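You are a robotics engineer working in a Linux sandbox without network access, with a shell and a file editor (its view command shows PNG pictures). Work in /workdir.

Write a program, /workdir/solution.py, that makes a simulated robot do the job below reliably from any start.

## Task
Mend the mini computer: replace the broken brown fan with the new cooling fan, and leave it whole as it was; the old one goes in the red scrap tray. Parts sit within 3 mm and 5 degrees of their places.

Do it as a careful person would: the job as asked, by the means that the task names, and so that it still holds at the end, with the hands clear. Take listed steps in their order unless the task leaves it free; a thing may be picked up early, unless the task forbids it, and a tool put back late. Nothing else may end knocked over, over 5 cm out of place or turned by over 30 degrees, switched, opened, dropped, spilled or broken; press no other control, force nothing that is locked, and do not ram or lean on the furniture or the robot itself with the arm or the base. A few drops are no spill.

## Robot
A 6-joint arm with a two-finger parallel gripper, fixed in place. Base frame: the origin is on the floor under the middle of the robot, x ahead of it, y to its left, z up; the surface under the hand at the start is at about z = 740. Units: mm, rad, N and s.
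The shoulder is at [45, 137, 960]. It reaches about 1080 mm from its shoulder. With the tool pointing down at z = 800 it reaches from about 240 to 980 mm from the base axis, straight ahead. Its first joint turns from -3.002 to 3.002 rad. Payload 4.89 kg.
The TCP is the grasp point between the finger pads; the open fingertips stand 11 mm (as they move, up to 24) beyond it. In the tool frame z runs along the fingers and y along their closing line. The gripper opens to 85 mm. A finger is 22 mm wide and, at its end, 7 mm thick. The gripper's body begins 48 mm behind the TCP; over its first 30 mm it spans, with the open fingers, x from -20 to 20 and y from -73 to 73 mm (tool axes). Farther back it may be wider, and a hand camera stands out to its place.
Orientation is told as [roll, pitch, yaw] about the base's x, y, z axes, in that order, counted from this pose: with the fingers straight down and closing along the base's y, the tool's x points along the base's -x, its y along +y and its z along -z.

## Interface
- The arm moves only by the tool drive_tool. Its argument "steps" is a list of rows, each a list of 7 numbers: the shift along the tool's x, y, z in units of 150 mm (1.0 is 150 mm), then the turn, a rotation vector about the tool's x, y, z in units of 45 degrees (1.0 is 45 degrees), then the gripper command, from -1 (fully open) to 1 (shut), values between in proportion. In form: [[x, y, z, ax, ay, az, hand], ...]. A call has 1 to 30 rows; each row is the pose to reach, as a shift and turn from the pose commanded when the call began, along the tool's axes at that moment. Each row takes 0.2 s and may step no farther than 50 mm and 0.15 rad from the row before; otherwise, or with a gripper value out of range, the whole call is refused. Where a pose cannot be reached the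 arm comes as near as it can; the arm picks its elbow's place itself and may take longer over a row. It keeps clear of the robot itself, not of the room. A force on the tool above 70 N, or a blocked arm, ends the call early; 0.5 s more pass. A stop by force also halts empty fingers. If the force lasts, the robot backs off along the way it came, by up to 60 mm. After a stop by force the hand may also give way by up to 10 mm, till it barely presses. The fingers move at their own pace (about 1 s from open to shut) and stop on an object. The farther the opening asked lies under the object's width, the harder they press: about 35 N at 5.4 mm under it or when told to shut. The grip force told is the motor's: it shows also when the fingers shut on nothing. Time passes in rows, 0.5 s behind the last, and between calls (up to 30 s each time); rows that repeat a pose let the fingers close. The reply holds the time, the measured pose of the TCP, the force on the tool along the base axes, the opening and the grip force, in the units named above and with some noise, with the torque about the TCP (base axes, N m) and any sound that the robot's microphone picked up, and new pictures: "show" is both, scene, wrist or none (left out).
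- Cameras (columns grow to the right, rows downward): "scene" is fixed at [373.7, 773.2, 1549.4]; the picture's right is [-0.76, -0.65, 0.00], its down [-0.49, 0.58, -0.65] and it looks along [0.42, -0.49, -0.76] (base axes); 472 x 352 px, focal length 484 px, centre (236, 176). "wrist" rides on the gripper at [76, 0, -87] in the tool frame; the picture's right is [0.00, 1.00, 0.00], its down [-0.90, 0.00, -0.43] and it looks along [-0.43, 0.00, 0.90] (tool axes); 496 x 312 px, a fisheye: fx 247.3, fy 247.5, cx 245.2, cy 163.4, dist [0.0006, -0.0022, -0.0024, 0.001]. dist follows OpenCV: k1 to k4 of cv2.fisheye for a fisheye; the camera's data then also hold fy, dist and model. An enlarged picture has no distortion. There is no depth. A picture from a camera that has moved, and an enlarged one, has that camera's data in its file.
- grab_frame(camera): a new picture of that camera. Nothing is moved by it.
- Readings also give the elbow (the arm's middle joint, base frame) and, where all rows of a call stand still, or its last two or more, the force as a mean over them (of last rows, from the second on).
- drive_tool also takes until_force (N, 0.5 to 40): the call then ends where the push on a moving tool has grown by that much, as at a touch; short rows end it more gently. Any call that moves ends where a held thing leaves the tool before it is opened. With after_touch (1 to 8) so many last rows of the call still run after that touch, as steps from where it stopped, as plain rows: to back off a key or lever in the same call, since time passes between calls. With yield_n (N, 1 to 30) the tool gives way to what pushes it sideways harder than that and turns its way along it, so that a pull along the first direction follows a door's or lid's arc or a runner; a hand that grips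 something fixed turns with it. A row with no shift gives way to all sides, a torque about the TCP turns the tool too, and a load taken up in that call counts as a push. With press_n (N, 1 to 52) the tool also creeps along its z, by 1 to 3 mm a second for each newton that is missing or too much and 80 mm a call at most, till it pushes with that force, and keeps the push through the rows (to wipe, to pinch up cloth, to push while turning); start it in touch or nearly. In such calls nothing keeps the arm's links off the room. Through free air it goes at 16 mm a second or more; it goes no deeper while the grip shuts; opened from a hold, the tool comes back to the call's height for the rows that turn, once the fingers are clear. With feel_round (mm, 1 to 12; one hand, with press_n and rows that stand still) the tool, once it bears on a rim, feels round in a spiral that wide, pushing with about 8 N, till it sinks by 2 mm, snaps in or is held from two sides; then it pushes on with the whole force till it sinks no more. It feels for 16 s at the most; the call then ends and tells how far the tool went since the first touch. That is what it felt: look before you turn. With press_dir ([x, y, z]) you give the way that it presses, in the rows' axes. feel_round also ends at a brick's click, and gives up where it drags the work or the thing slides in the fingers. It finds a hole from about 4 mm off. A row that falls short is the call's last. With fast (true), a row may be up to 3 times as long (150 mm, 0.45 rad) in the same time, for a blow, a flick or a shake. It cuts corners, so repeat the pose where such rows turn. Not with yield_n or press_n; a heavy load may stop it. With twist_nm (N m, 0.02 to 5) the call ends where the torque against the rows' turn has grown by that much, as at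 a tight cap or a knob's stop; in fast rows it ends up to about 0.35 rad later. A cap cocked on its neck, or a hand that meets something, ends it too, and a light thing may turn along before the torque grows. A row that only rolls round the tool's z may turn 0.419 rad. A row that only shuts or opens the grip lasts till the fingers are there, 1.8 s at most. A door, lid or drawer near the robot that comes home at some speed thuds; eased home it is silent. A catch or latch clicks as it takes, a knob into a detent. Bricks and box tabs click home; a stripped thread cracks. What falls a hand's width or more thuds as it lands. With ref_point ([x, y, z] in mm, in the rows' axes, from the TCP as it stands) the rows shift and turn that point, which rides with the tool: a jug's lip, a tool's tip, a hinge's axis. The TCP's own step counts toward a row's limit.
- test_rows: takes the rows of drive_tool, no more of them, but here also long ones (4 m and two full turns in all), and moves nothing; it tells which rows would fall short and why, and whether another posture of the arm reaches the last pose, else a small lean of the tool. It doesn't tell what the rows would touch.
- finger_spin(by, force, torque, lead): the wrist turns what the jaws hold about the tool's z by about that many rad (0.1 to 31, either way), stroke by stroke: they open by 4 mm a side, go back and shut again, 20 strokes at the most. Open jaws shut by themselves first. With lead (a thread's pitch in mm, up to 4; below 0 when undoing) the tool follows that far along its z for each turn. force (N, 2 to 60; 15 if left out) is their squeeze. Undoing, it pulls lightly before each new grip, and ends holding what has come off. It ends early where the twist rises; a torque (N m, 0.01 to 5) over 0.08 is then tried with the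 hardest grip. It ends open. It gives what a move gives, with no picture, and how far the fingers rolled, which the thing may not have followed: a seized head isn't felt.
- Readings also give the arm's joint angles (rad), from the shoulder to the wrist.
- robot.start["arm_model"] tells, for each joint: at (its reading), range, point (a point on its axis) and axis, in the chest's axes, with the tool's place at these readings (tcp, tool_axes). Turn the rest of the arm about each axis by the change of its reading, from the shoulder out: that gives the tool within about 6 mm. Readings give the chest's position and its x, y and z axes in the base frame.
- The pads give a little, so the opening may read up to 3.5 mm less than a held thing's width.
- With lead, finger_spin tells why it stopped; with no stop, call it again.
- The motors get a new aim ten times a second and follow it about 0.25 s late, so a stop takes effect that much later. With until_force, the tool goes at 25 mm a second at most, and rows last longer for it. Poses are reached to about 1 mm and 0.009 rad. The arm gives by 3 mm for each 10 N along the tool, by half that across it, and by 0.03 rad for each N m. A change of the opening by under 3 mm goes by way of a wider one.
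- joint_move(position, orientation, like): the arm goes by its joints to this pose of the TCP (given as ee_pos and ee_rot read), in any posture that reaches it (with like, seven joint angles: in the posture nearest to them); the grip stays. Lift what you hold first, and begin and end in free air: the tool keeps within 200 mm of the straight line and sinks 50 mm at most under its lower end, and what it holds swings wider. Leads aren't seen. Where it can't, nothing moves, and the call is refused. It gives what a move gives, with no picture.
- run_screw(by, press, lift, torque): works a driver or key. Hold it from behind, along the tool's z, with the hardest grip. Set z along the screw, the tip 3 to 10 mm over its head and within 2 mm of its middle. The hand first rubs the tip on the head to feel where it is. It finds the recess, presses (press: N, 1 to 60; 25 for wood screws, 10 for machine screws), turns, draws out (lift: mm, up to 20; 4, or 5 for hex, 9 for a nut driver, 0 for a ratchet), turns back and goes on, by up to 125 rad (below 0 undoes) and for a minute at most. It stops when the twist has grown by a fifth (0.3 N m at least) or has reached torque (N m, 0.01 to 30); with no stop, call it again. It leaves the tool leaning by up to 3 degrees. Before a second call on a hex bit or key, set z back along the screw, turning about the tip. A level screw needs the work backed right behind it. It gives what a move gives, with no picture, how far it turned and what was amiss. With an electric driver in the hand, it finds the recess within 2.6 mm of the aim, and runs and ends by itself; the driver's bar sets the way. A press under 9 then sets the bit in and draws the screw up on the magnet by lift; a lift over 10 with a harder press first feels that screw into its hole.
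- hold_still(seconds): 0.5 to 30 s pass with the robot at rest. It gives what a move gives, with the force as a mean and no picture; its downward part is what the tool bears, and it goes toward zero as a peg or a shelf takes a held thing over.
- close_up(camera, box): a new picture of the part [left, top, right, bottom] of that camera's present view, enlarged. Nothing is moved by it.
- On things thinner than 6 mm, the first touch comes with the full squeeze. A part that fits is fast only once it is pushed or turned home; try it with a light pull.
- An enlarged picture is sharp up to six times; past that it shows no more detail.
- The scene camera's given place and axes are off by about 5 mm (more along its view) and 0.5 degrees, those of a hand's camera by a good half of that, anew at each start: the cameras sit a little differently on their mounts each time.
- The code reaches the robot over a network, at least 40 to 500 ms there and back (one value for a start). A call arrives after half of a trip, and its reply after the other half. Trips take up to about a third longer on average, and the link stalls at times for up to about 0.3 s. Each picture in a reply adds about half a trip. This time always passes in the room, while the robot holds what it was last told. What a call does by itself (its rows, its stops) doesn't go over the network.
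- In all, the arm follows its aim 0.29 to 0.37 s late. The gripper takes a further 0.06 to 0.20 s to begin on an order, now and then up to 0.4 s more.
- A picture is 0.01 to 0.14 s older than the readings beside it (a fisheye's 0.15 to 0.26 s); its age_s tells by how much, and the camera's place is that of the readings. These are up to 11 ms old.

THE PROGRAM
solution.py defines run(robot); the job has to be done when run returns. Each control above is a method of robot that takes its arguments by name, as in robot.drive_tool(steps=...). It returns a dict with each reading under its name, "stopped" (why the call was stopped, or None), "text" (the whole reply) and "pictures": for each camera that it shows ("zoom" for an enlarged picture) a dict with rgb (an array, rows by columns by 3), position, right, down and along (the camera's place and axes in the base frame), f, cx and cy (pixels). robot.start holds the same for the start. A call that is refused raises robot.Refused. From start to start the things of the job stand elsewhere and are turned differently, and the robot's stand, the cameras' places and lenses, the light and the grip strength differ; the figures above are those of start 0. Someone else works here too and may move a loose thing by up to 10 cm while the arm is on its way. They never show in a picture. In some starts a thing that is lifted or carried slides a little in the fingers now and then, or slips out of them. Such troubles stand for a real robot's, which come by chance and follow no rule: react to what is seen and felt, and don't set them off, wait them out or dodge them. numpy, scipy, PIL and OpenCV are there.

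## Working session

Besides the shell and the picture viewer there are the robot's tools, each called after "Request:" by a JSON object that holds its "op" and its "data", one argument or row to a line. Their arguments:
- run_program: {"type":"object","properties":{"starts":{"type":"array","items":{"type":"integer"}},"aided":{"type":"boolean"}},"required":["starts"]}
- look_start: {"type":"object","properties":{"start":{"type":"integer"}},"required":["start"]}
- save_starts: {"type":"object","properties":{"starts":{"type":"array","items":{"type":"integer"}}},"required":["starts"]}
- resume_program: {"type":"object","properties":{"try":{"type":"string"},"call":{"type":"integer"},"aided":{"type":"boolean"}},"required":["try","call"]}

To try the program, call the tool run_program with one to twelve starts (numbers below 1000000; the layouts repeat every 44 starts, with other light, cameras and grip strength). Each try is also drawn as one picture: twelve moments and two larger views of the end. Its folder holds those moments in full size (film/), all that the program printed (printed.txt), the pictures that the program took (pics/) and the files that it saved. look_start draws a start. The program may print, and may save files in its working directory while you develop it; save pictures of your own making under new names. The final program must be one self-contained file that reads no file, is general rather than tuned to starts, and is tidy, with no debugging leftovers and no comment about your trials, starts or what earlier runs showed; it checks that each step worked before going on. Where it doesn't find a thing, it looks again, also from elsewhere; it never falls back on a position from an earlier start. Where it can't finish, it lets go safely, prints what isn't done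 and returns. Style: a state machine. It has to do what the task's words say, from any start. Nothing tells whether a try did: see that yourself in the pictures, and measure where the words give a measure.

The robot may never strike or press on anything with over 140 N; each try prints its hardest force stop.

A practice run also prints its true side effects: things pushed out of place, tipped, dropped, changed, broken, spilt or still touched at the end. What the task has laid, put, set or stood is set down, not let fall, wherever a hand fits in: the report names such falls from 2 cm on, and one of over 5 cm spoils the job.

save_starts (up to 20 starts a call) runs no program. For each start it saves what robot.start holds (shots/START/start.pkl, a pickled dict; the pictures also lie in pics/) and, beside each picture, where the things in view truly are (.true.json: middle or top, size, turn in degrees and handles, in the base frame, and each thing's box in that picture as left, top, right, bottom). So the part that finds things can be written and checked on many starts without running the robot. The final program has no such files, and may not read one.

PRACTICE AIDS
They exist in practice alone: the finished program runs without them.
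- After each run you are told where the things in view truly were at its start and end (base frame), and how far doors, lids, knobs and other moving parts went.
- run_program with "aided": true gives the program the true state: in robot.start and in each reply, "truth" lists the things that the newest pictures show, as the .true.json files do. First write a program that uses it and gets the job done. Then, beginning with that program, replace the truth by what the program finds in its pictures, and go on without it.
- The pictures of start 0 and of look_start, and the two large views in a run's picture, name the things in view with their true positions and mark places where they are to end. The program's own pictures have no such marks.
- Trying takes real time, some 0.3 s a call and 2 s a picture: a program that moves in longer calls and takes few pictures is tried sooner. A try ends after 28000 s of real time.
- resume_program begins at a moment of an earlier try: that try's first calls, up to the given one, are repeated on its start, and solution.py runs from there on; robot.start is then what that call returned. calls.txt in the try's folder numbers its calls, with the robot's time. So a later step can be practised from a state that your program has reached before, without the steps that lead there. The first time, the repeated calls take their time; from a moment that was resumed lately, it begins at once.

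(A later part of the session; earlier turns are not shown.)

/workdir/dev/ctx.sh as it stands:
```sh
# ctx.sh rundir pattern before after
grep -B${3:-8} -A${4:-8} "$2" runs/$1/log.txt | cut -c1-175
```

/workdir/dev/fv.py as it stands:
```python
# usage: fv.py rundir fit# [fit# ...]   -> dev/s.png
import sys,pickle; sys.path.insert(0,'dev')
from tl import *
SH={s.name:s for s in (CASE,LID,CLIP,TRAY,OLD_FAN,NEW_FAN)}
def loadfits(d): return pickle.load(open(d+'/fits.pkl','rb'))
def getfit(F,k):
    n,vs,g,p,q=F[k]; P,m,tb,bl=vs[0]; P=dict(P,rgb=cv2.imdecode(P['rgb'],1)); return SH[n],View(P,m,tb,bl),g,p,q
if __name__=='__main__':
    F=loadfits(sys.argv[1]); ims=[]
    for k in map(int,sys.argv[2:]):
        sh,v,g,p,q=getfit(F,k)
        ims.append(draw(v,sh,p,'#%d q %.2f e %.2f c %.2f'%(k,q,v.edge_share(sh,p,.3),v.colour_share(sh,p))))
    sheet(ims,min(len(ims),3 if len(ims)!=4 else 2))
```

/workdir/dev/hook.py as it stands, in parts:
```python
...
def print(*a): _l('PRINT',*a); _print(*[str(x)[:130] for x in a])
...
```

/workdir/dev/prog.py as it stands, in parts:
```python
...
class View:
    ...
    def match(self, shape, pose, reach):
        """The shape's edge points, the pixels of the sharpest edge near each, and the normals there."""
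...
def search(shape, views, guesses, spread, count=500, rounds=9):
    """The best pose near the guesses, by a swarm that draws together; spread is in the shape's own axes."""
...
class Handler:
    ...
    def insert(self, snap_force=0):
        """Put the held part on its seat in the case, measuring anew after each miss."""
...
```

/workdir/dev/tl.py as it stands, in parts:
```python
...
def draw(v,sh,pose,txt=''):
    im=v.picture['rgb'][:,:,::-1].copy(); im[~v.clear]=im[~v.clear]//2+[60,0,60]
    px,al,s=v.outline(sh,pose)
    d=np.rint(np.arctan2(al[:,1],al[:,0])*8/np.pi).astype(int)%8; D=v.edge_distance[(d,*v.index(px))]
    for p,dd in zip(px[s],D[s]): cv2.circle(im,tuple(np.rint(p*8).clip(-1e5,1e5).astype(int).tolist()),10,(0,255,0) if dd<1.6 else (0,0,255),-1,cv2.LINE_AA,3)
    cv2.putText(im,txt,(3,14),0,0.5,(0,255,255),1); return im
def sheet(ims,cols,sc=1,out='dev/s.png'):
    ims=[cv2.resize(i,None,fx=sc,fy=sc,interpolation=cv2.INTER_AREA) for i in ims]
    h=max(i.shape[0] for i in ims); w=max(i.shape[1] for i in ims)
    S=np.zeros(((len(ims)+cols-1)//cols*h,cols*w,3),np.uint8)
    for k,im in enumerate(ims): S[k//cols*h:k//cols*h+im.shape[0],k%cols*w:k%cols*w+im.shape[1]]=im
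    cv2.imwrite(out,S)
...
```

```bash
cd /workdir && cat > dev/drops.py <<'EOF'
import sys,re,glob
N={'lid':'vented lid','clip':'blue fan clip','old fan':'broken brown fan','new fan':'cooling fan'}
for d in sorted(sum([glob.glob('runs/'+a+'*') for a in sys.argv[1:]],[])):
    L=open(d+'/log.txt').read().split('\n')
    for i,l in enumerate(L):
        m=re.search(r'INDUCED ([a-z ]+) (\S+) (.*)',l)
        if m:
            t=next((x for x in L[i:i+60] if 'TRUTH '+N[m[1]] in x),'')
            j=next((k for k in range(i,len(L)) if re.search(r' c\d+ +pick ',L[k])),len(L))
            ts=[x.split(N[m[1]])[1] for x in L[i:j] if 'TRUTH '+N[m[1]] in x]
            print(d[5:],'line',i+1,l.split()[1],m[1],m[2],m[3],'->',ts[-1] if ts else '?','| fits until pick',sum('fit#' in x for x in L[i:j]))
EOF
python3 dev/drops.py 015_; sh dev/ctx.sh 015_start24 INDUCED 0 70 | grep -v "drive\|scan" | head -60
```

```text
015_start19 line 241 c125 lid 0.3 [22. -1. 58.] ->  [586.0, 408.0, 812.0] -117.0 0 | fits until pick 3
015_start21 line 88 c49 clip 0.43 [46.  7. 54.] ->  [694.0, 399.0, 759.0] -140.0 0 | fits until pick 10
015_start21 line 312 c167 old fan 0.22 [29. 23. 53.] ->  [696.0, 394.0, 775.0] -115.0 18 | fits until pick 9
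015_start21 line 412 c220 new fan -0.19 [-0. -0. 42.] ->  [720.0, 427.0, 773.0] -141.0 0 | fits until pick 4
015_start24 line 89 c49 clip 0.22 [22. -3. 54.] ->  [732.0, 580.0, 764.0] -64.0 81 | fits until pick 182
015_start25 line 86 c47 clip 0.53 [-25. -46.  54.] ->  [692.0, 586.0, 799.0] -80.0 12 | fits until pick 17
015_start25 line 215 c116 new fan 0.93 [ 67. -14.  53.] ->  [724.0, 483.0, 765.0] 99.0 90 | fits until pick 63
015_start26 line 47 c28 lid 1.02 [-100.   27.   58.] ->  [489.0, 451.0, 789.0] -155.0 32 | fits until pick 12
015_start26 line 252 c131 clip 0.96 [ 13. -63.  54.] ->  [529.0, 567.0, 747.0] 97.0 98 | fits until pick 94
015_start26 line 692 c354 clip 0.35 [-17. -15.  57.] ->  [484.0, 244.0, 766.0] -106.0 0 | fits until pick 7
015_start28 line 123 c67 old fan 0.98 [92. 24. 54.] ->  [894.0, -61.0, 774.0] 40.0 156 | fits until pick 45
015_start28 line 238 c129 old fan 1.18 [95.  4. 67.] ->  [812.0, -150.0, 747.0] -116.0 0 | fits until pick 5
015_start28 line 376 c205 clip 1.3 [ 92. -68.  53.] ->  [789.0, -57.0, 747.0] -131.0 0 | fits until pick 5
  85.0 c49  INDUCED clip 0.22 [22. -3. 54.]
  85.0 c50          TRUTH blue fan clip [732.0, 580.0, 764.0] -64.0 81
  90.5 c52  PRINT Trouble with the step to take the fan clip off: the held thing left the tool
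  90.5 c52  recover
  90.5 c52  let_go
  95.6 c55  remove_clip
  95.6 c55  locate clip
  97.4 c57     fit#29 clip   722.0  573.5  788.5 yaw   25.9 tilt  0.0 q 0.67 
  97.4 c57     fit#30 clip   725.6  574.8  783.4 yaw   24.6 tilt 27.8 q 0.70 6d
  97.4 c57  find clip
  97.4 c59     fit#31 clip   739.5  581.3  747.5 yaw   26.0 tilt  0.0 q 0.65 
  97.4 c59     fit#32 clip   740.1  586.0  746.1 yaw   25.6 tilt 21.1 q 0.68 6d
  97.4 c60     fit#33 clip   686.3  697.2  747.5 yaw   25.9 tilt  0.0 q 0.42 
  97.4 c61     fit#34 clip   739.9  581.5  747.5 yaw   25.9 tilt  0.0 q 0.62 
  97.4 c61     fit#35 clip   733.7  583.7  749.9 yaw   26.9 tilt 14.0 q 0.68 6d
 104.2 c64     fit#36 clip   705.1  714.0  747.5 yaw   25.9 tilt  0.0 q 0.58 
 104.2 c64     fit#37 clip   701.1  709.1  753.3 yaw   26.6 tilt  2.5 q 0.57 6d
 104.2 c65     fit#38 clip   742.7  590.6  747.5 yaw   25.9 tilt  0.0 q 0.62 
 104.2 c65     fit#39 clip   741.9  589.2  747.2 yaw   27.0 tilt 24.8 q 0.73 6d
 104.2 c65     fit#40 clip   741.9  589.2  747.2 yaw   27.0 tilt 24.8 q 0.73 
 109.8 c67     fit#41 clip   730.2  580.7  753.1 yaw   26.6 tilt 24.8 q 0.71 
 109.8 c67     fit#42 clip   731.8  584.5  741.7 yaw   26.3 tilt  4.4 q 0.65 6d
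 109.8 c67  find clip
 109.8 c69     fit#43 clip   731.5  584.1  747.5 yaw   26.0 tilt  0.0 q 0.65 
 109.8 c69     fit#44 clip   731.7  586.2  740.2 yaw   26.5 tilt 10.7 q 0.62 6d
 109.8 c70     fit#45 clip   694.0  707.8  747.5 yaw   26.0 tilt  0.0 q 0.52 
 109.8 c70     fit#46 clip   697.2  694.1  763.9 yaw   38.4 tilt 28.4 q 0.63 6d
 109.8 c70     fit#47 clip   693.7  691.5  765.6 yaw   40.4 tilt 28.4 q 0.65 
 109.8 c71     fit#48 clip   694.1  707.8  747.5 yaw   26.0 tilt  0.0 q 0.53 
 109.8 c71     fit#49 clip   703.7  697.5  759.3 yaw -151.9 tilt 149.9 q 0.69 6d
 109.8 c71     fit#50 clip   702.2  696.7  759.3 yaw -151.9 tilt 149.9 q 0.70 
 117.2 c74     fit#51 clip   739.4  588.5  747.5 yaw   26.0 tilt  0.0 q 0.61 
 117.2 c74     fit#52 clip   745.7  592.0  738.6 yaw   27.4 tilt 22.6 q 0.72 6d
 117.2 c74     fit#53 clip   745.8  592.0  738.6 yaw   27.4 tilt 22.6 q 0.72 
 117.2 c75     fit#54 clip   698.9  710.8  747.5 yaw   26.0 tilt  0.0 q 0.53 
 117.2 c75     fit#55 clip   690.2  710.8  737.1 yaw   36.2 tilt 29.6 q 0.61 6d
 117.2 c75     fit#56 clip   686.2  707.4  739.6 yaw   36.2 tilt 29.6 q 0.60 
 117.2 c76     fit#57 clip   702.6  712.7  747.5 yaw   26.0 tilt  0.0 q 0.57 
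 117.2 c76     fit#58 clip   702.4  711.4  747.9 yaw   30.3 tilt 12.1 q 0.55 6d
 117.2 c77     fit#59 clip   647.2  657.9  836.6 yaw  -69.8 tilt 61.8 q 0.89 TUMBLED
 117.2 c78     fit#60 clip   629.7  640.0  851.9 yaw  -54.6 tilt 61.8 q 0.28 
 117.2 c80     fit#61 clip   730.7  575.0  747.5 yaw   25.8 tilt  0.0 q 0.65 
 117.2 c81     fit#62 clip   733.0  572.4  747.5 yaw   25.9 tilt  0.0 q 0.68 
 117.2 c82     fit#63 clip   733.2  572.3  747.5 yaw   25.9 tilt  0.0 q 0.67 
 127.7 c85     fit#64 clip   749.1  582.9  747.5 yaw   25.3 tilt  0.0 q 0.61 
 127.7 c85     fit#65 clip   760.7  587.7  735.6 yaw   24.3 tilt 39.1 q 0.68 6d
 127.7 c85     fit#66 clip   762.1  588.2  734.6 yaw   24.4 tilt 39.1 q 0.67 
 127.7 c86     fit#67 clip   694.0  704.0  747.5 yaw   26.0 tilt  0.0 q 0.78 
 127.7 c86     fit#68 clip   691.8  703.5  743.6 yaw   27.3 tilt  9.7 q 0.76 6d
 136.3 c88     fit#69 clip   681.0  723.9  747.5 yaw   26.0 tilt  0.0 q 0.47 
 136.3 c88     fit#70 clip   675.9  718.8  753.5 yaw   26.0 tilt  8.4 q 0.49 6d
 136.3 c88  find clip
 136.3 c90     fit#71 clip   735.8  578.1  747.5 yaw   26.3 tilt  0.0 q 0.49 
 136.3 c90     fit#72 clip   740.8  572.8  735.3 yaw   20.1 tilt 25.0 q 0.59 6d
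 136.3 c90     fit#73 clip   742.7  573.4  734.6 yaw   20.1 tilt 25.0 q 0.59 
 136.3 c91     fit#74 clip   691.8  703.5  747.5 yaw   26.5 tilt  0.0 q 0.38 
```

```bash
cd /workdir && grep -c TUMBLED runs/015_*/log.txt; grep TUMBLED runs/015_start{21,25,26,28}/log.txt | cut -c6-130 | head -40; python3 - <<'EOF'
import sys; sys.path.insert(0,'dev')
from fv import *
import re
ims=[]
for d,ks in (('24',[29,38,59,67]),):
    F=loadfits('runs/015_start'+d)
    for k in ks:
        sh,v,g,p,q=getfit(F,k); ims.append(draw(v,sh,p,'%s #%d q %.2f'%(d,k,q)))
for d in ('25','26','28'):
    F=loadfits('runs/015_start'+d)
    ks=[int(re.search(r'#(\d+)',l)[1]) for l in open('runs/015_start%s/log.txt'%d) if 'TUMBLED' in l][:2]
    for k in ks:
        sh,v,g,p,q=getfit(F,k); ims.append(draw(v,sh,p,'%s #%d q %.2f'%(d,k,q)))
sheet(ims,4,.8)
EOF
```

```text
runs/015_start19/log.txt:0
runs/015_start20/log.txt:0
runs/015_start21/log.txt:0
runs/015_start24/log.txt:25
runs/015_start25/log.txt:5
runs/015_start26/log.txt:5
runs/015_start27/log.txt:0
runs/015_start28/log.txt:0
015_start25/log.txt: 223.2 c134    fit#76 new fan   847.1  505.0  858.1 yaw  -57.6 tilt 64.3 q 0.91 TUMBLED
015_start25/log.txt: 233.2 c145    fit#85 new fan   845.9  534.4  767.9 yaw -165.6 tilt 41.4 q 0.86 TUMBLED
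015_start25/log.txt: 243.9 c156    fit#95 new fan   722.8  497.0  784.0 yaw   23.4 tilt 115.0 q 0.95 TUMBLED
015_start25/log.txt: 261.5 c169    fit#111 new fan   722.7  508.4  769.1 yaw -163.5 tilt 104.7 q 0.88 TUMBLED
015_start25/log.txt: 271.0 c180    fit#120 new fan   711.8  507.8  822.7 yaw   21.0 tilt 99.3 q 0.88 TUMBLED
015_start26/log.txt: 297.2 c149    fit#86 clip   526.2  549.5  794.6 yaw  106.7 tilt 109.4 q 0.95 TUMBLED
015_start26/log.txt: 352.6 c172    fit#116 clip   524.0  563.3  762.8 yaw -111.0 tilt 99.3 q 0.96 TUMBLED
015_start26/log.txt: 451.2 c208    fit#153 clip   529.3  565.7  752.1 yaw  176.2 tilt 98.9 q 0.97 TUMBLED
015_start26/log.txt: 599.4 c259    fit#198 clip   529.3  566.3  751.1 yaw   -6.6 tilt 99.4 q 0.97 TUMBLED
015_start26/log.txt: 660.4 c297    fit#236 clip   533.1  564.6  755.1 yaw  -55.9 tilt 100.2 q 0.95 TUMBLED
```

View /workdir/dev/s.png

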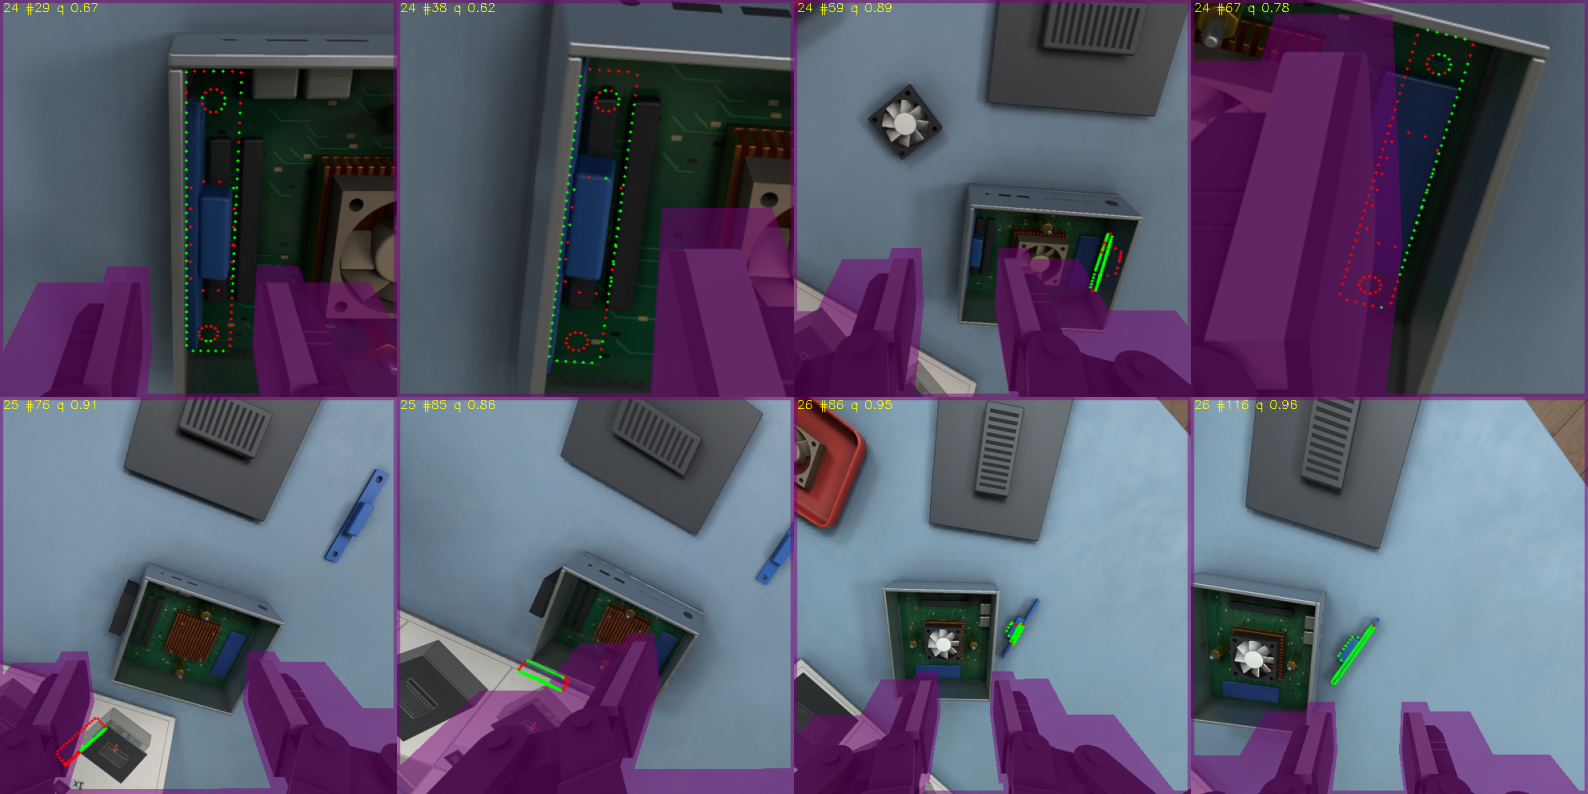

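```bash
cd /workdir && sh dev/ctx.sh 015_start25 "limit at 82" 14 3 | grep -v scan | tail -22; echo; sh dev/ctx.sh 015_start24 "PRINT.*limit at 70" 8 0; echo; grep -n "TRUTH mini" runs/015_start26/log.txt | awk 'NR>1' | head -8 | cut -c1-110
```

```text
 379.6 c264       drive   844.6  622.7  837.9 yaw   38.4 tilt 21.0 err [-2.07621e+04 -2.20726e+04  2.30000e+00] F [0.1, 0.9, 1.2] o 65.5  
 381.1 c265       drive   860.2  605.3  830.2 yaw   38.5 tilt 21.6 err [-2.03223e+04 -2.16260e+04 -9.10000e+00] F [0.5, 0.1, 0.4] o 65.5  
 382.7 c266       drive   875.4  586.0  823.2 yaw   38.4 tilt 21.6 err [-1.98828e+04 -2.11814e+04 -1.99000e+01] F [-0.2, -0.5, 0.4] o 65.5  
 384.0 c267       drive   885.9  572.1  818.4 yaw   38.3 tilt 21.7 err [-19448.1 -20731.4    -28.5] F [0.2, 0.1, 1.7] o 65.5  
 385.3 c268       drive   895.9  558.4  813.1 yaw   38.4 tilt 22.2 err [-19013.8 -20281.1    -37.5] F [-0.4, 0.2, -0.3] o 65.5  
 386.9 c269       drive   909.9  538.7  806.8 yaw   38.4 tilt 22.3 err [-18575.6 -19836.9    -47.6] F [0.2, -0.4, 1.2] o 65.5  
 388.4 c270       drive   922.3  518.3  801.3 yaw   38.5 tilt 22.4 err [-18139.  -19393.3    -56.9] F [-0.4, 0.5, 1.0] o 65.5  
 389.9 c271       drive   935.4  497.9  794.2 yaw   38.5 tilt 22.9 err [-17701.6 -18949.8    -67.7] F [-0.7, 0.1, 0.7] o 65.5  
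 391.5 c272       drive   951.2  469.2  786.8 yaw   38.9 tilt 23.1 err [-17261.6 -18514.6    -78.9] F [-1.1, 0.2, 1.6] o 65.5  
 393.0 c273       drive   965.3  439.9  779.2 yaw   38.9 tilt 23.2 err [-16823.3 -18079.9    -90.3] F [-0.7, 1.0, 1.4] o 65.5  
 394.3 c274       drive   974.1  423.6  774.6 yaw   39.0 tilt 23.7 err [-16390.2 -17632.3    -98.6] F [-0.1, 0.5, 0.2] o 65.5  
 395.9 c275       drive   983.5  402.4  769.1 yaw   39.0 tilt 23.8 err [-15956.6 -17189.6   -107.9] F [-0.7, 0.9, 1.9] o 65.5  
 397.4 c276       drive   995.2  371.2  762.6 yaw   39.0 tilt 23.9 err [-15520.6 -16756.8   -118.1] F [-1.9, 0.8, 1.6] o 67.7  
 398.9 c277       drive   998.6  364.3  762.5 yaw   38.6 tilt 24.1 err [-15093.  -16299.8   -122. ] F [-52.8, 21.3, 13.2] o 61.4  
 400.1 c278       drive  1000.2  364.8  761.6 yaw   36.9 tilt 23.8 err [-14667.2 -15835.3   -126.7] F [-24.1, -1.4, 4.9] o 62.4  stopped in row 3: the force on the tool passed
 401.1 c279 PRINT Trouble with the step to fit the new fan: stopped in row 3: the force on the tool passed its limit at 82 N (the readings are from after the stop); the comman
 401.1 c279 recover
 401.1 c279 let_go
 403.2 c280       drive   992.8  357.9  784.4 yaw   37.0 tilt 23.8 err [ 0.2 -0.3 -0.1] F [-0.1, 0.9, -0.3] o 66.0  

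 327.8 c246 recover
 327.8 c246 let_go
 328.9 c247 remove_clip
 328.9 c247 locate clip
 328.9 c248         TRUTH blue fan clip [731.0, 580.0, 764.0] -64.0 81
 328.9 c248         TRUTH broken brown fan [703.0, 640.0, 773.0] -64.0 0
 331.5 c248       drive   681.4  591.8  852.3 yaw  101.4 tilt 17.7 err [0.2 0.  0.3] F [-0.2, 0.7, -0.6] o 49.2  
 333.4 c249       drive   711.6  602.6  776.9 yaw  109.5 tilt 14.6 err [-17.9  -4.7  51.3] F [-1.0, 0.9, 2.5] o 49.2  stopped in row 6: the force on the tool passed its limit 
 334.4 c250 PRINT Trouble with the step to take the fan clip off: stopped in row 6: the force on the tool passed its limit at 70 N (the readings are from after the stop); the 

502: 617.9 c269         TRUTH mini computer case [633.0, 382.0, 770.0] -176.0 0
510: 627.2 c274         TRUTH mini computer case [633.0, 375.0, 770.0] -178.0 0
517: 633.8 c277         TRUTH mini computer case [633.0, 377.0, 774.0] -178.0 3
524: 639.4 c281         TRUTH mini computer case [633.0, 375.0, 770.0] -177.0 0
755: 886.2 c392         TRUTH mini computer case [632.0, 374.0, 770.0] -177.0 0
```

```bash
cd /workdir && cat > dev/slips.py <<'EOF'
# natural slips: time since the grip, where
import sys,re,glob,numpy as np
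tot=0
for d in sorted(sum([glob.glob('runs/'+a+'*') for a in sys.argv[1:]],[])):
    try: L=open(d+'/log.txt').read().split('\n')
    except Exception: continue
    part=None; ind=False
    for i,l in enumerate(L):
        m=re.search(r' c\d+ +pick ([a-z ]+)',l)
        if m: part=m[1]; ind=False; t0=None; n=0; dr=[]
        if 'INDUCED' in l: ind=True
        m=re.match(r' *(\S+) c\d+ +drive +(\S+) +(\S+) +(\S+) .* o (\S+)',l)
        if m and part: dr.append([float(x) for x in m.groups()])
        if 'PRINT Trouble with' in l and ('left the tool' in l or 'slipped' in l) and not ind and part:
            w={'lid':40,'clip':13}.get(part,50); k=next((j for j,x in enumerate(dr) if abs(x[4]-w)<2),None)
            if k is None: continue
            a=np.array(dr[k:]); j=next((j for j in range(1,len(a)) if abs(a[j,4]-w)>4),len(a)-1)
            path=np.r_[0,np.cumsum(np.linalg.norm(np.diff(a[:,1:4],axis=0),axis=1))]
            print(d[5:],part,'t %.1f..%.1f'%(a[j-1,0]-a[0,0],a[j,0]-a[0,0]),'path %.0f..%.0f'%(path[j-1],path[j]),l.split('step to')[1][:28])
EOF
python3 dev/slips.py 013_ 015_start28 015_start21 015_start19
```

```text
013_start12 new fan t 16.2..18.4 path 316..318  fit the new fan: the new fa
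013_start3 lid t 2.5..3.6 path 14..19  put the lid back: stopped i
013_start6 old fan t 4.6..9.9 path 50..278  put the old fan in the tray
013_start7 lid t 2.3..4.6 path 15..75  put the lid back: stopped i
015_start28 lid t 9.4..14.6 path 247..293  take the lid off: the part 
015_start28 old fan t 4.9..8.9 path 76..246  put the old fan in the tray
015_start28 clip t 2.6..4.9 path 15..76  put the clip back: the part
015_start28 lid t 0.0..3.2 path 0..15  put the lid back: the part 
```

```bash
cd /workdir && sed -n 490,526p runs/015_start26/log.txt | cut -c1-185; sh dev/ctx.sh 015_start26 "Trouble with.*does not sit" 6 6
```

```text
 609.2 c262 recover
 609.2 c262 let_go
 611.4 c263 fit_clip
 611.4 c263 locate clip
 615.7 c264       drive   579.7  643.6  830.1 yaw   36.0 tilt 22.3 err [-0.1  0.2 -0.3] F [-0.3, -0.7, -0.8] o 50.1  
 617.9 c265       drive   587.6  669.0  823.6 yaw   20.1 tilt 29.6 err [-24.5 -75.2  15.4] F [0.0, 0.0, 0.4] o 50.1  
 617.9 c266    fit#204 clip   501.3  570.0  743.9 yaw   24.1 tilt 124.9 q 0.28 
 617.9 c266 find clip
 617.9 c266 scan clip wrist
 617.9 c268    fit#205 clip   529.3  567.6  747.5 yaw    6.7 tilt  0.0 q 0.68 
 617.9 c268    fit#206 clip   529.6  570.0  750.6 yaw    6.9 tilt 21.6 q 0.77 6d
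 617.9 c268    fit#207 clip   529.6  570.0  750.6 yaw    6.9 tilt 21.6 q 0.77 
 617.9 c269         TRUTH mini computer case [633.0, 382.0, 770.0] -176.0 0
 617.9 c269         TRUTH cooling fan [633.0, 382.0, 773.0] 94.0 0
 627.2 c269       drive   666.2  487.3  801.9 yaw  144.8 tilt 26.7 err [136.  -74.7 -50.1] F [-8.6, 10.4, 15.9] o 51.5  
 627.2 c270    fit#208 clip   533.0  574.0  752.0 yaw    6.7 tilt 21.6 q 0.35 
 627.2 c270 find clip
 627.2 c270 scan clip wrist
 627.2 c272    fit#209 clip   520.0  588.2  747.5 yaw    6.9 tilt  0.0 q 0.35 
 627.2 c273    fit#210 clip   536.3  584.7  747.5 yaw -173.2 tilt  0.0 q 0.33 
 627.2 c274         TRUTH mini computer case [633.0, 375.0, 770.0] -178.0 0
 627.2 c274         TRUTH cooling fan [634.0, 376.0, 773.0] 92.0 0
 633.8 c274       drive   678.7  370.1  929.4 yaw   86.8 tilt 21.9 err [ 187.2 -153.6  -90.6] F [0.3, 0.2, 0.5] o 50.0  
 633.8 c274 scan clip wrist
 633.8 c276    fit#211 clip   527.0  581.6  747.5 yaw    6.7 tilt  0.0 q 0.59 
 633.8 c276    fit#212 clip   525.7  573.7  741.9 yaw  108.0 tilt 177.8 q 0.76 6d
 633.8 c276    fit#213 clip   525.8  573.7  741.9 yaw  108.0 tilt 177.8 q 0.76 
 633.8 c277         TRUTH mini computer case [633.0, 377.0, 774.0] -178.0 3
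 633.8 c277         TRUTH cooling fan [634.0, 378.0, 777.0] 92.0 3
 639.4 c277       drive   624.4  440.3  810.7 yaw   53.1 tilt 47.9 err [ 155.3 -127.8  -41.3] F [2.4, -7.6, 66.5] o 56.3  
 639.4 c278    fit#214 clip   520.6  594.2  741.3 yaw  -73.6 tilt 177.8 q 0.12 
 639.4 c278 find clip
 639.4 c278 scan clip wrist
 639.4 c280    fit#215 clip   479.7  578.6  747.5 yaw   87.7 tilt  0.0 q 0.34 
 639.4 c281         TRUTH mini computer case [633.0, 375.0, 770.0] -177.0 0
 639.4 c281         TRUTH cooling fan [634.0, 376.0, 773.0] 93.0 0
 643.0 c281       drive   634.9  425.9  819.6 yaw   61.7 tilt 41.4 err [ 147.  -101.2 -200.4] F [-1.2, -0.9, 1.6] o 61.9  stopped in row 5: the held thing left the tool; the commanded p
 124.5 c71          TRUTH blue fan clip [540.0, 549.0, 824.0] -58.0 0
 130.3 c71        drive   540.1  549.4  847.1 yaw   32.2 tilt  0.1 err [-0.1  0.6  0.3] F [-0.2, -0.7, 0.1] o 13.1  
 130.3 c72          TRUTH blue fan clip [481.0, 610.0, 824.0] 32.0 0
 135.4 c72        drive   480.6  610.6  846.9 yaw  122.0 tilt  0.3 err [ 0.1 -0.1  0.1] F [0.2, 0.3, -0.4] o 13.1  
 135.4 c73     fit#42 clip   481.5  610.3  828.7 yaw  121.7 tilt  7.9 q 0.65 6d
 135.4 c73    in hand False [ -0.1   0.6 -23.3] [-0.1 -0.1 -0. ]
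 135.4 c73  PRINT Trouble with the step to take the fan clip off: the clip does not sit in the fingers as it should
 135.4 c73  recover
 135.4 c73  park
 135.4 c74     fit#43 clip   483.6  606.3  835.0 yaw  122.3 tilt 29.0 q 0.69 6d
 135.4 c74    in hand False [ -0.1   0.6 -23.3] [-0.1 -0.1 -0. ]
 135.4 c74  PRINT Trouble in freeing the hand: the clip does not sit in the fingers as it should
 135.4 c74  park
```

```bash
cd /workdir && sed -n 100,140p runs/015_start26/log.txt | grep "fit#\|in hand\|TRUTH blue" | cut -c1-120; python3 dev/fv.py runs/015_start26 41 42 43 44
```

```text
 104.3 c59     fit#33 lid   380.0  419.8  752.0 yaw   25.1 tilt  0.0 q 0.97 
 104.3 c59     fit#34 lid   380.0  419.8  751.7 yaw   25.1 tilt  0.0 q 0.98 6d
 110.0 c61     fit#35 case   599.3  486.8  770.0 yaw   31.9 tilt  0.0 q 0.56 
 110.0 c62     fit#36 case   599.8  486.8  770.0 yaw -147.7 tilt  0.0 q 0.90 
 110.0 c63     fit#37 clip   599.9  487.0  788.5 yaw  -57.8 tilt  0.0 q 0.90 
 110.0 c63     fit#38 clip   600.0  486.8  788.2 yaw  -57.8 tilt  0.3 q 0.89 6d
 117.7 c66     fit#39 clip   599.7  486.8  788.5 yaw  -57.8 tilt  0.0 q 0.89 
 117.7 c66     fit#40 clip   599.6  486.8  788.7 yaw  -57.8 tilt  1.8 q 0.89 6d
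 120.2 c68          TRUTH blue fan clip [600.0, 487.0, 802.0] -148.0 0
 122.7 c69          TRUTH blue fan clip [600.0, 487.0, 824.0] -148.0 0
 124.5 c70     fit#41 clip   600.7  486.9  823.7 yaw  -58.0 tilt  0.1 q 0.90 6d
 124.5 c70    in hand True [ -0.1   0.6 -23.3] [-0.1 -0.1 -0. ]
 124.5 c71          TRUTH blue fan clip [540.0, 549.0, 824.0] -58.0 0
 130.3 c72          TRUTH blue fan clip [481.0, 610.0, 824.0] 32.0 0
 135.4 c73     fit#42 clip   481.5  610.3  828.7 yaw  121.7 tilt  7.9 q 0.65 6d
 135.4 c73    in hand False [ -0.1   0.6 -23.3] [-0.1 -0.1 -0. ]
 135.4 c74     fit#43 clip   483.6  606.3  835.0 yaw  122.3 tilt 29.0 q 0.69 6d
 135.4 c74    in hand False [ -0.1   0.6 -23.3] [-0.1 -0.1 -0. ]
 135.4 c75     fit#44 clip   481.2  610.6  824.0 yaw  121.9 tilt  0.2 q 0.78 6d
```

View /workdir/dev/s.png

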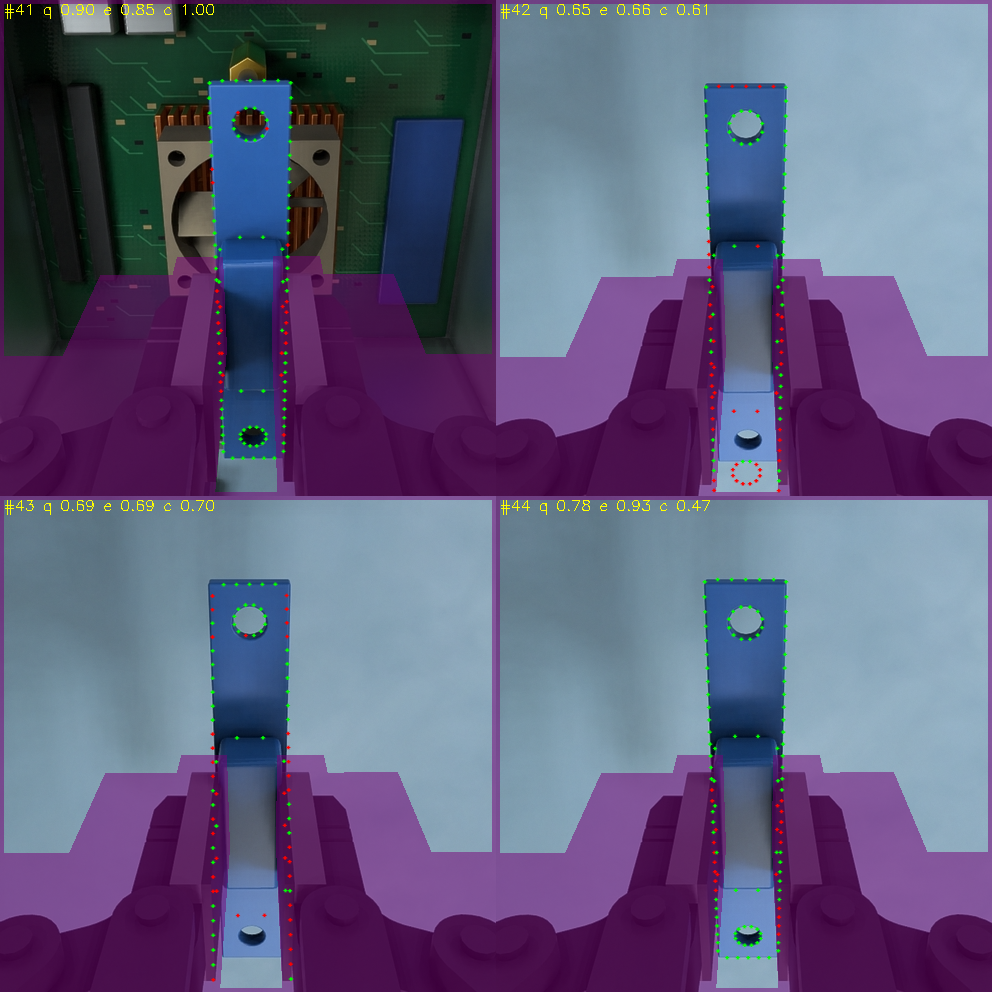

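```bash
cd /workdir && n=$(grep -n "e+0\|err \[ *-[0-9]\{3\}" runs/015_start25/log.txt | head -1 | cut -d: -f1); sed -n "$((n-7)),$((n+2))p" runs/015_start25/log.txt | cut -c1-170; cat > /tmp/tr.py <<'EOF'
def run(robot):
    r=robot.test_rows(steps=[[0,0,0.1,0,0,0,0]]); print(r)
    r=robot.test_rows(steps=[[0,0,0.1,0,0,0,0],[-5,0,0,0,0,0,0]]); print({k:v for k,v in r.items() if k!='pictures'})
    import numpy as np
    r=robot.drive_tool(steps=[[-k*0.3,0,0,0,0,0,-1] for k in range(1,14)]); print({k:v for k,v in r.items() if k!='pictures'})
    r=robot.drive_tool(steps=[[k*0.3,0,0,0,0,0,-1] for k in range(1,4)]); print(r['ee_pos'],r['stopped'])
EOF
cp /tmp/tr.py solution.py
```

```text
 271.0 c175 scan new fan wrist
 271.0 c177    fit#116 new fan   466.8  462.7  747.5 yaw   10.6 tilt  0.0 q 0.21 
 271.0 c178    fit#117 new fan   457.1  525.4  747.5 yaw   10.4 tilt  0.0 q 0.45 
 271.0 c178    fit#118 new fan   454.3  526.0  737.2 yaw  106.6 tilt 172.1 q 0.49 6d
 271.0 c179    fit#119 new fan   462.1  485.2  747.5 yaw    9.6 tilt  0.0 q 0.36 
 271.0 c180    fit#120 new fan   711.8  507.8  822.7 yaw   21.0 tilt 99.3 q 0.88 TUMBLED
 271.0 c181    fit#121 new fan 23345.7 -1157.3 -34192.6 yaw   24.8 tilt 99.3 q 0.93 
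 278.0 c182       drive   653.6  638.7 1017.8 yaw   37.9 tilt  0.3 err [-350.8 -373.6    1.6] F [-0.4, 0.2, 0.8] o 65.5  
 279.1 c183       drive   654.1  639.6 1018.0 yaw   37.9 tilt  0.6 err [-778.3 -827.3    5.5] F [-0.1, 0.6, -0.9] o 65.5  
 280.3 c184       drive   655.5  640.5 1017.4 yaw   37.9 tilt  0.9 err [-1205.  -1281.      8.7] F [-0.3, -0.3, 0.6] o 65.5  
```

Request:
{"op": "run_program", "data": {
  "starts": [0],
  "aided": true
}}

```text
start 0: the program ran to its end; ended at 4 s after 4 calls; force stops 0; side effects: none; picture: runs/016_start0/film.png
truly, at the start (base frame, mm): mini computer case middle [781.0, 527.0, 770.0], turned -123.0 degrees; cooling fan middle [688.0, 366.0, 747.0], turned -113.0 degrees; vented lid middle [781.0, 527.0, 805.0], turned -123.0 degrees; red scrap tray top [765.0, 236.0, 744.0], turned 76.0 degrees; red scrap tray middle [765.0, 236.0, 752.0], turned 76.0 degrees
truly, at the end (base frame, mm): mini computer case middle [781.0, 527.0, 770.0], turned -123.0 degrees; cooling fan middle [688.0, 366.0, 747.0], turned -113.0 degrees; vented lid middle [781.0, 527.0, 805.0], turned -123.0 degrees; red scrap tray top [765.0, 236.0, 744.0], turned 76.0 degrees; red scrap tray middle [765.0, 236.0, 752.0], turned 76.0 degrees; computer leaflet middle [1038.0, 371.0, 873.0], turned -83.0 degrees
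 [50.0, 50.0, 15.0], 'yaw': -113.0, 'tilt': 0, 'foot_top_z': [740.0, 755.0]}, {'name': 'vented lid', 'centre': [781.0, 527.0, 805.0], 'size': [160.0, 140.0, 24.0], 'yaw': -123.0, 'tilt': 0, 'foot_top_z': [793.0, 817.0]}, {'name': 'red scrap tray', 'top': [765.0, 236.0, 744.0], 'size': [120.0, 100.0], 'yaw': 76.0}, {'name': 'red scrap tray', 'centre': [765.0, 236.0, 752.0], 'size': [130.0, 110.0, 25.0], 'yaw': 76.0, 'tilt': 0, 'foot_top_z': [740.0, 765.0]}]}
{'stopped': None, 'text': "time: 2.5\nee_pos: [874.9, 185.4, 1096.4]\nee_rot: [0.0, -0.002, 0.0]\nwrist_force: [0.0, -0.7, -0.8]\nmoment: [0.0, 0.0, -0.04]\nopening: 85.0\ngrasp_force: 0.0\njoint angles: [0.063, 1.075, 0.0, 0.03, 1.107, 1.571, 0.063]\nelbow: [434.2, 30.8, 1159.3]\nout of reach, approached as far as the arm can: row 8 (row 8: joint 3 at its end (1 is at the shoulder); short by 15.0 mm and 0.0 rad)\njoints allow a turn about the tool's z of: [2.967, -2.967]\nchest position: [0.3, 0.0, 960.0]\nchest axes: [[1.0, 0.0, -0.0001], [0.0, 1.0, 0.0], [0.0001, 0.0, 1.0]]", 'time': 2.5, 'ee_pos': [874.9, 185.4, 1096.4], 'ee_rot': [0.0, -0.002, 0.0], 'wrist_force': [0.0, -0.7, -0.8], 'moment': [0.0, 0.0, -0.04], 'opening': 85.0, 'grasp_force': 0.0, 'joint angles': [0.063, 1.075, 0.0, 0.03, 1.107, 1.571, 0.063], 'elbow': [434.2, 30.8, 1159.3], 'out of reach, approached as far as the arm can': 'row 8 (row 8: joint 3 at its end (1 is at the shoulder); short by 15.0 mm and 0.0 rad)', "joints allow a turn about the tool's z of": [2.967, -2.967], 'chest position': [0.3, 0.0, 960.0], 'chest axes': [[1.0, 0.0, -0.0001], [0.0, 1.0, 0.0], [0.0001, 0.0, 1.0]], 'truth': [{'name': 'mini computer case', 'centre': [781.0, 527.0, 770.0], 'size': [160.0, 140.0, 60.0], 'yaw': -123.0, 'tilt': 0, 'foot_top_z': [740.0, 800.0]}, {'name':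 'cooling fan', 'centre': [688.0, 366.0, 747.0], 'size': [50.0, 50.0, 15.0], 'yaw': -113.0, 'tilt': 0, 'foot_top_z': [740.0, 755.0]}, {'name': 'vented lid', 'centre': [781.0, 527.0, 805.0], 'size': [160.0, 140.0, 24.0], 'yaw': -123.0, 'tilt': 0, 'foot_top_z': [793.0, 817.0]}, {'name': 'red scrap tray', 'top': [765.0, 236.0, 744.0], 'size': [120.0, 100.0], 'yaw': 76.0}, {'name': 'computer leaflet', 'centre': [1038.0, 371.0, 873.0], 'size': [420.0, 193.0, 265.0], 'yaw': -83.0, 'tilt': 0, 'foot_top_z': [740.0, 1005.0]}, {'name': 'red scrap tray', 'centre': [765.0, 236.0, 752.0], 'size': [130.0, 110.0, 25.0], 'yaw': 76.0, 'tilt': 0, 'foot_top_z': [740.0, 765.0]}]}
[738.6, 184.7, 1097.2] None
```

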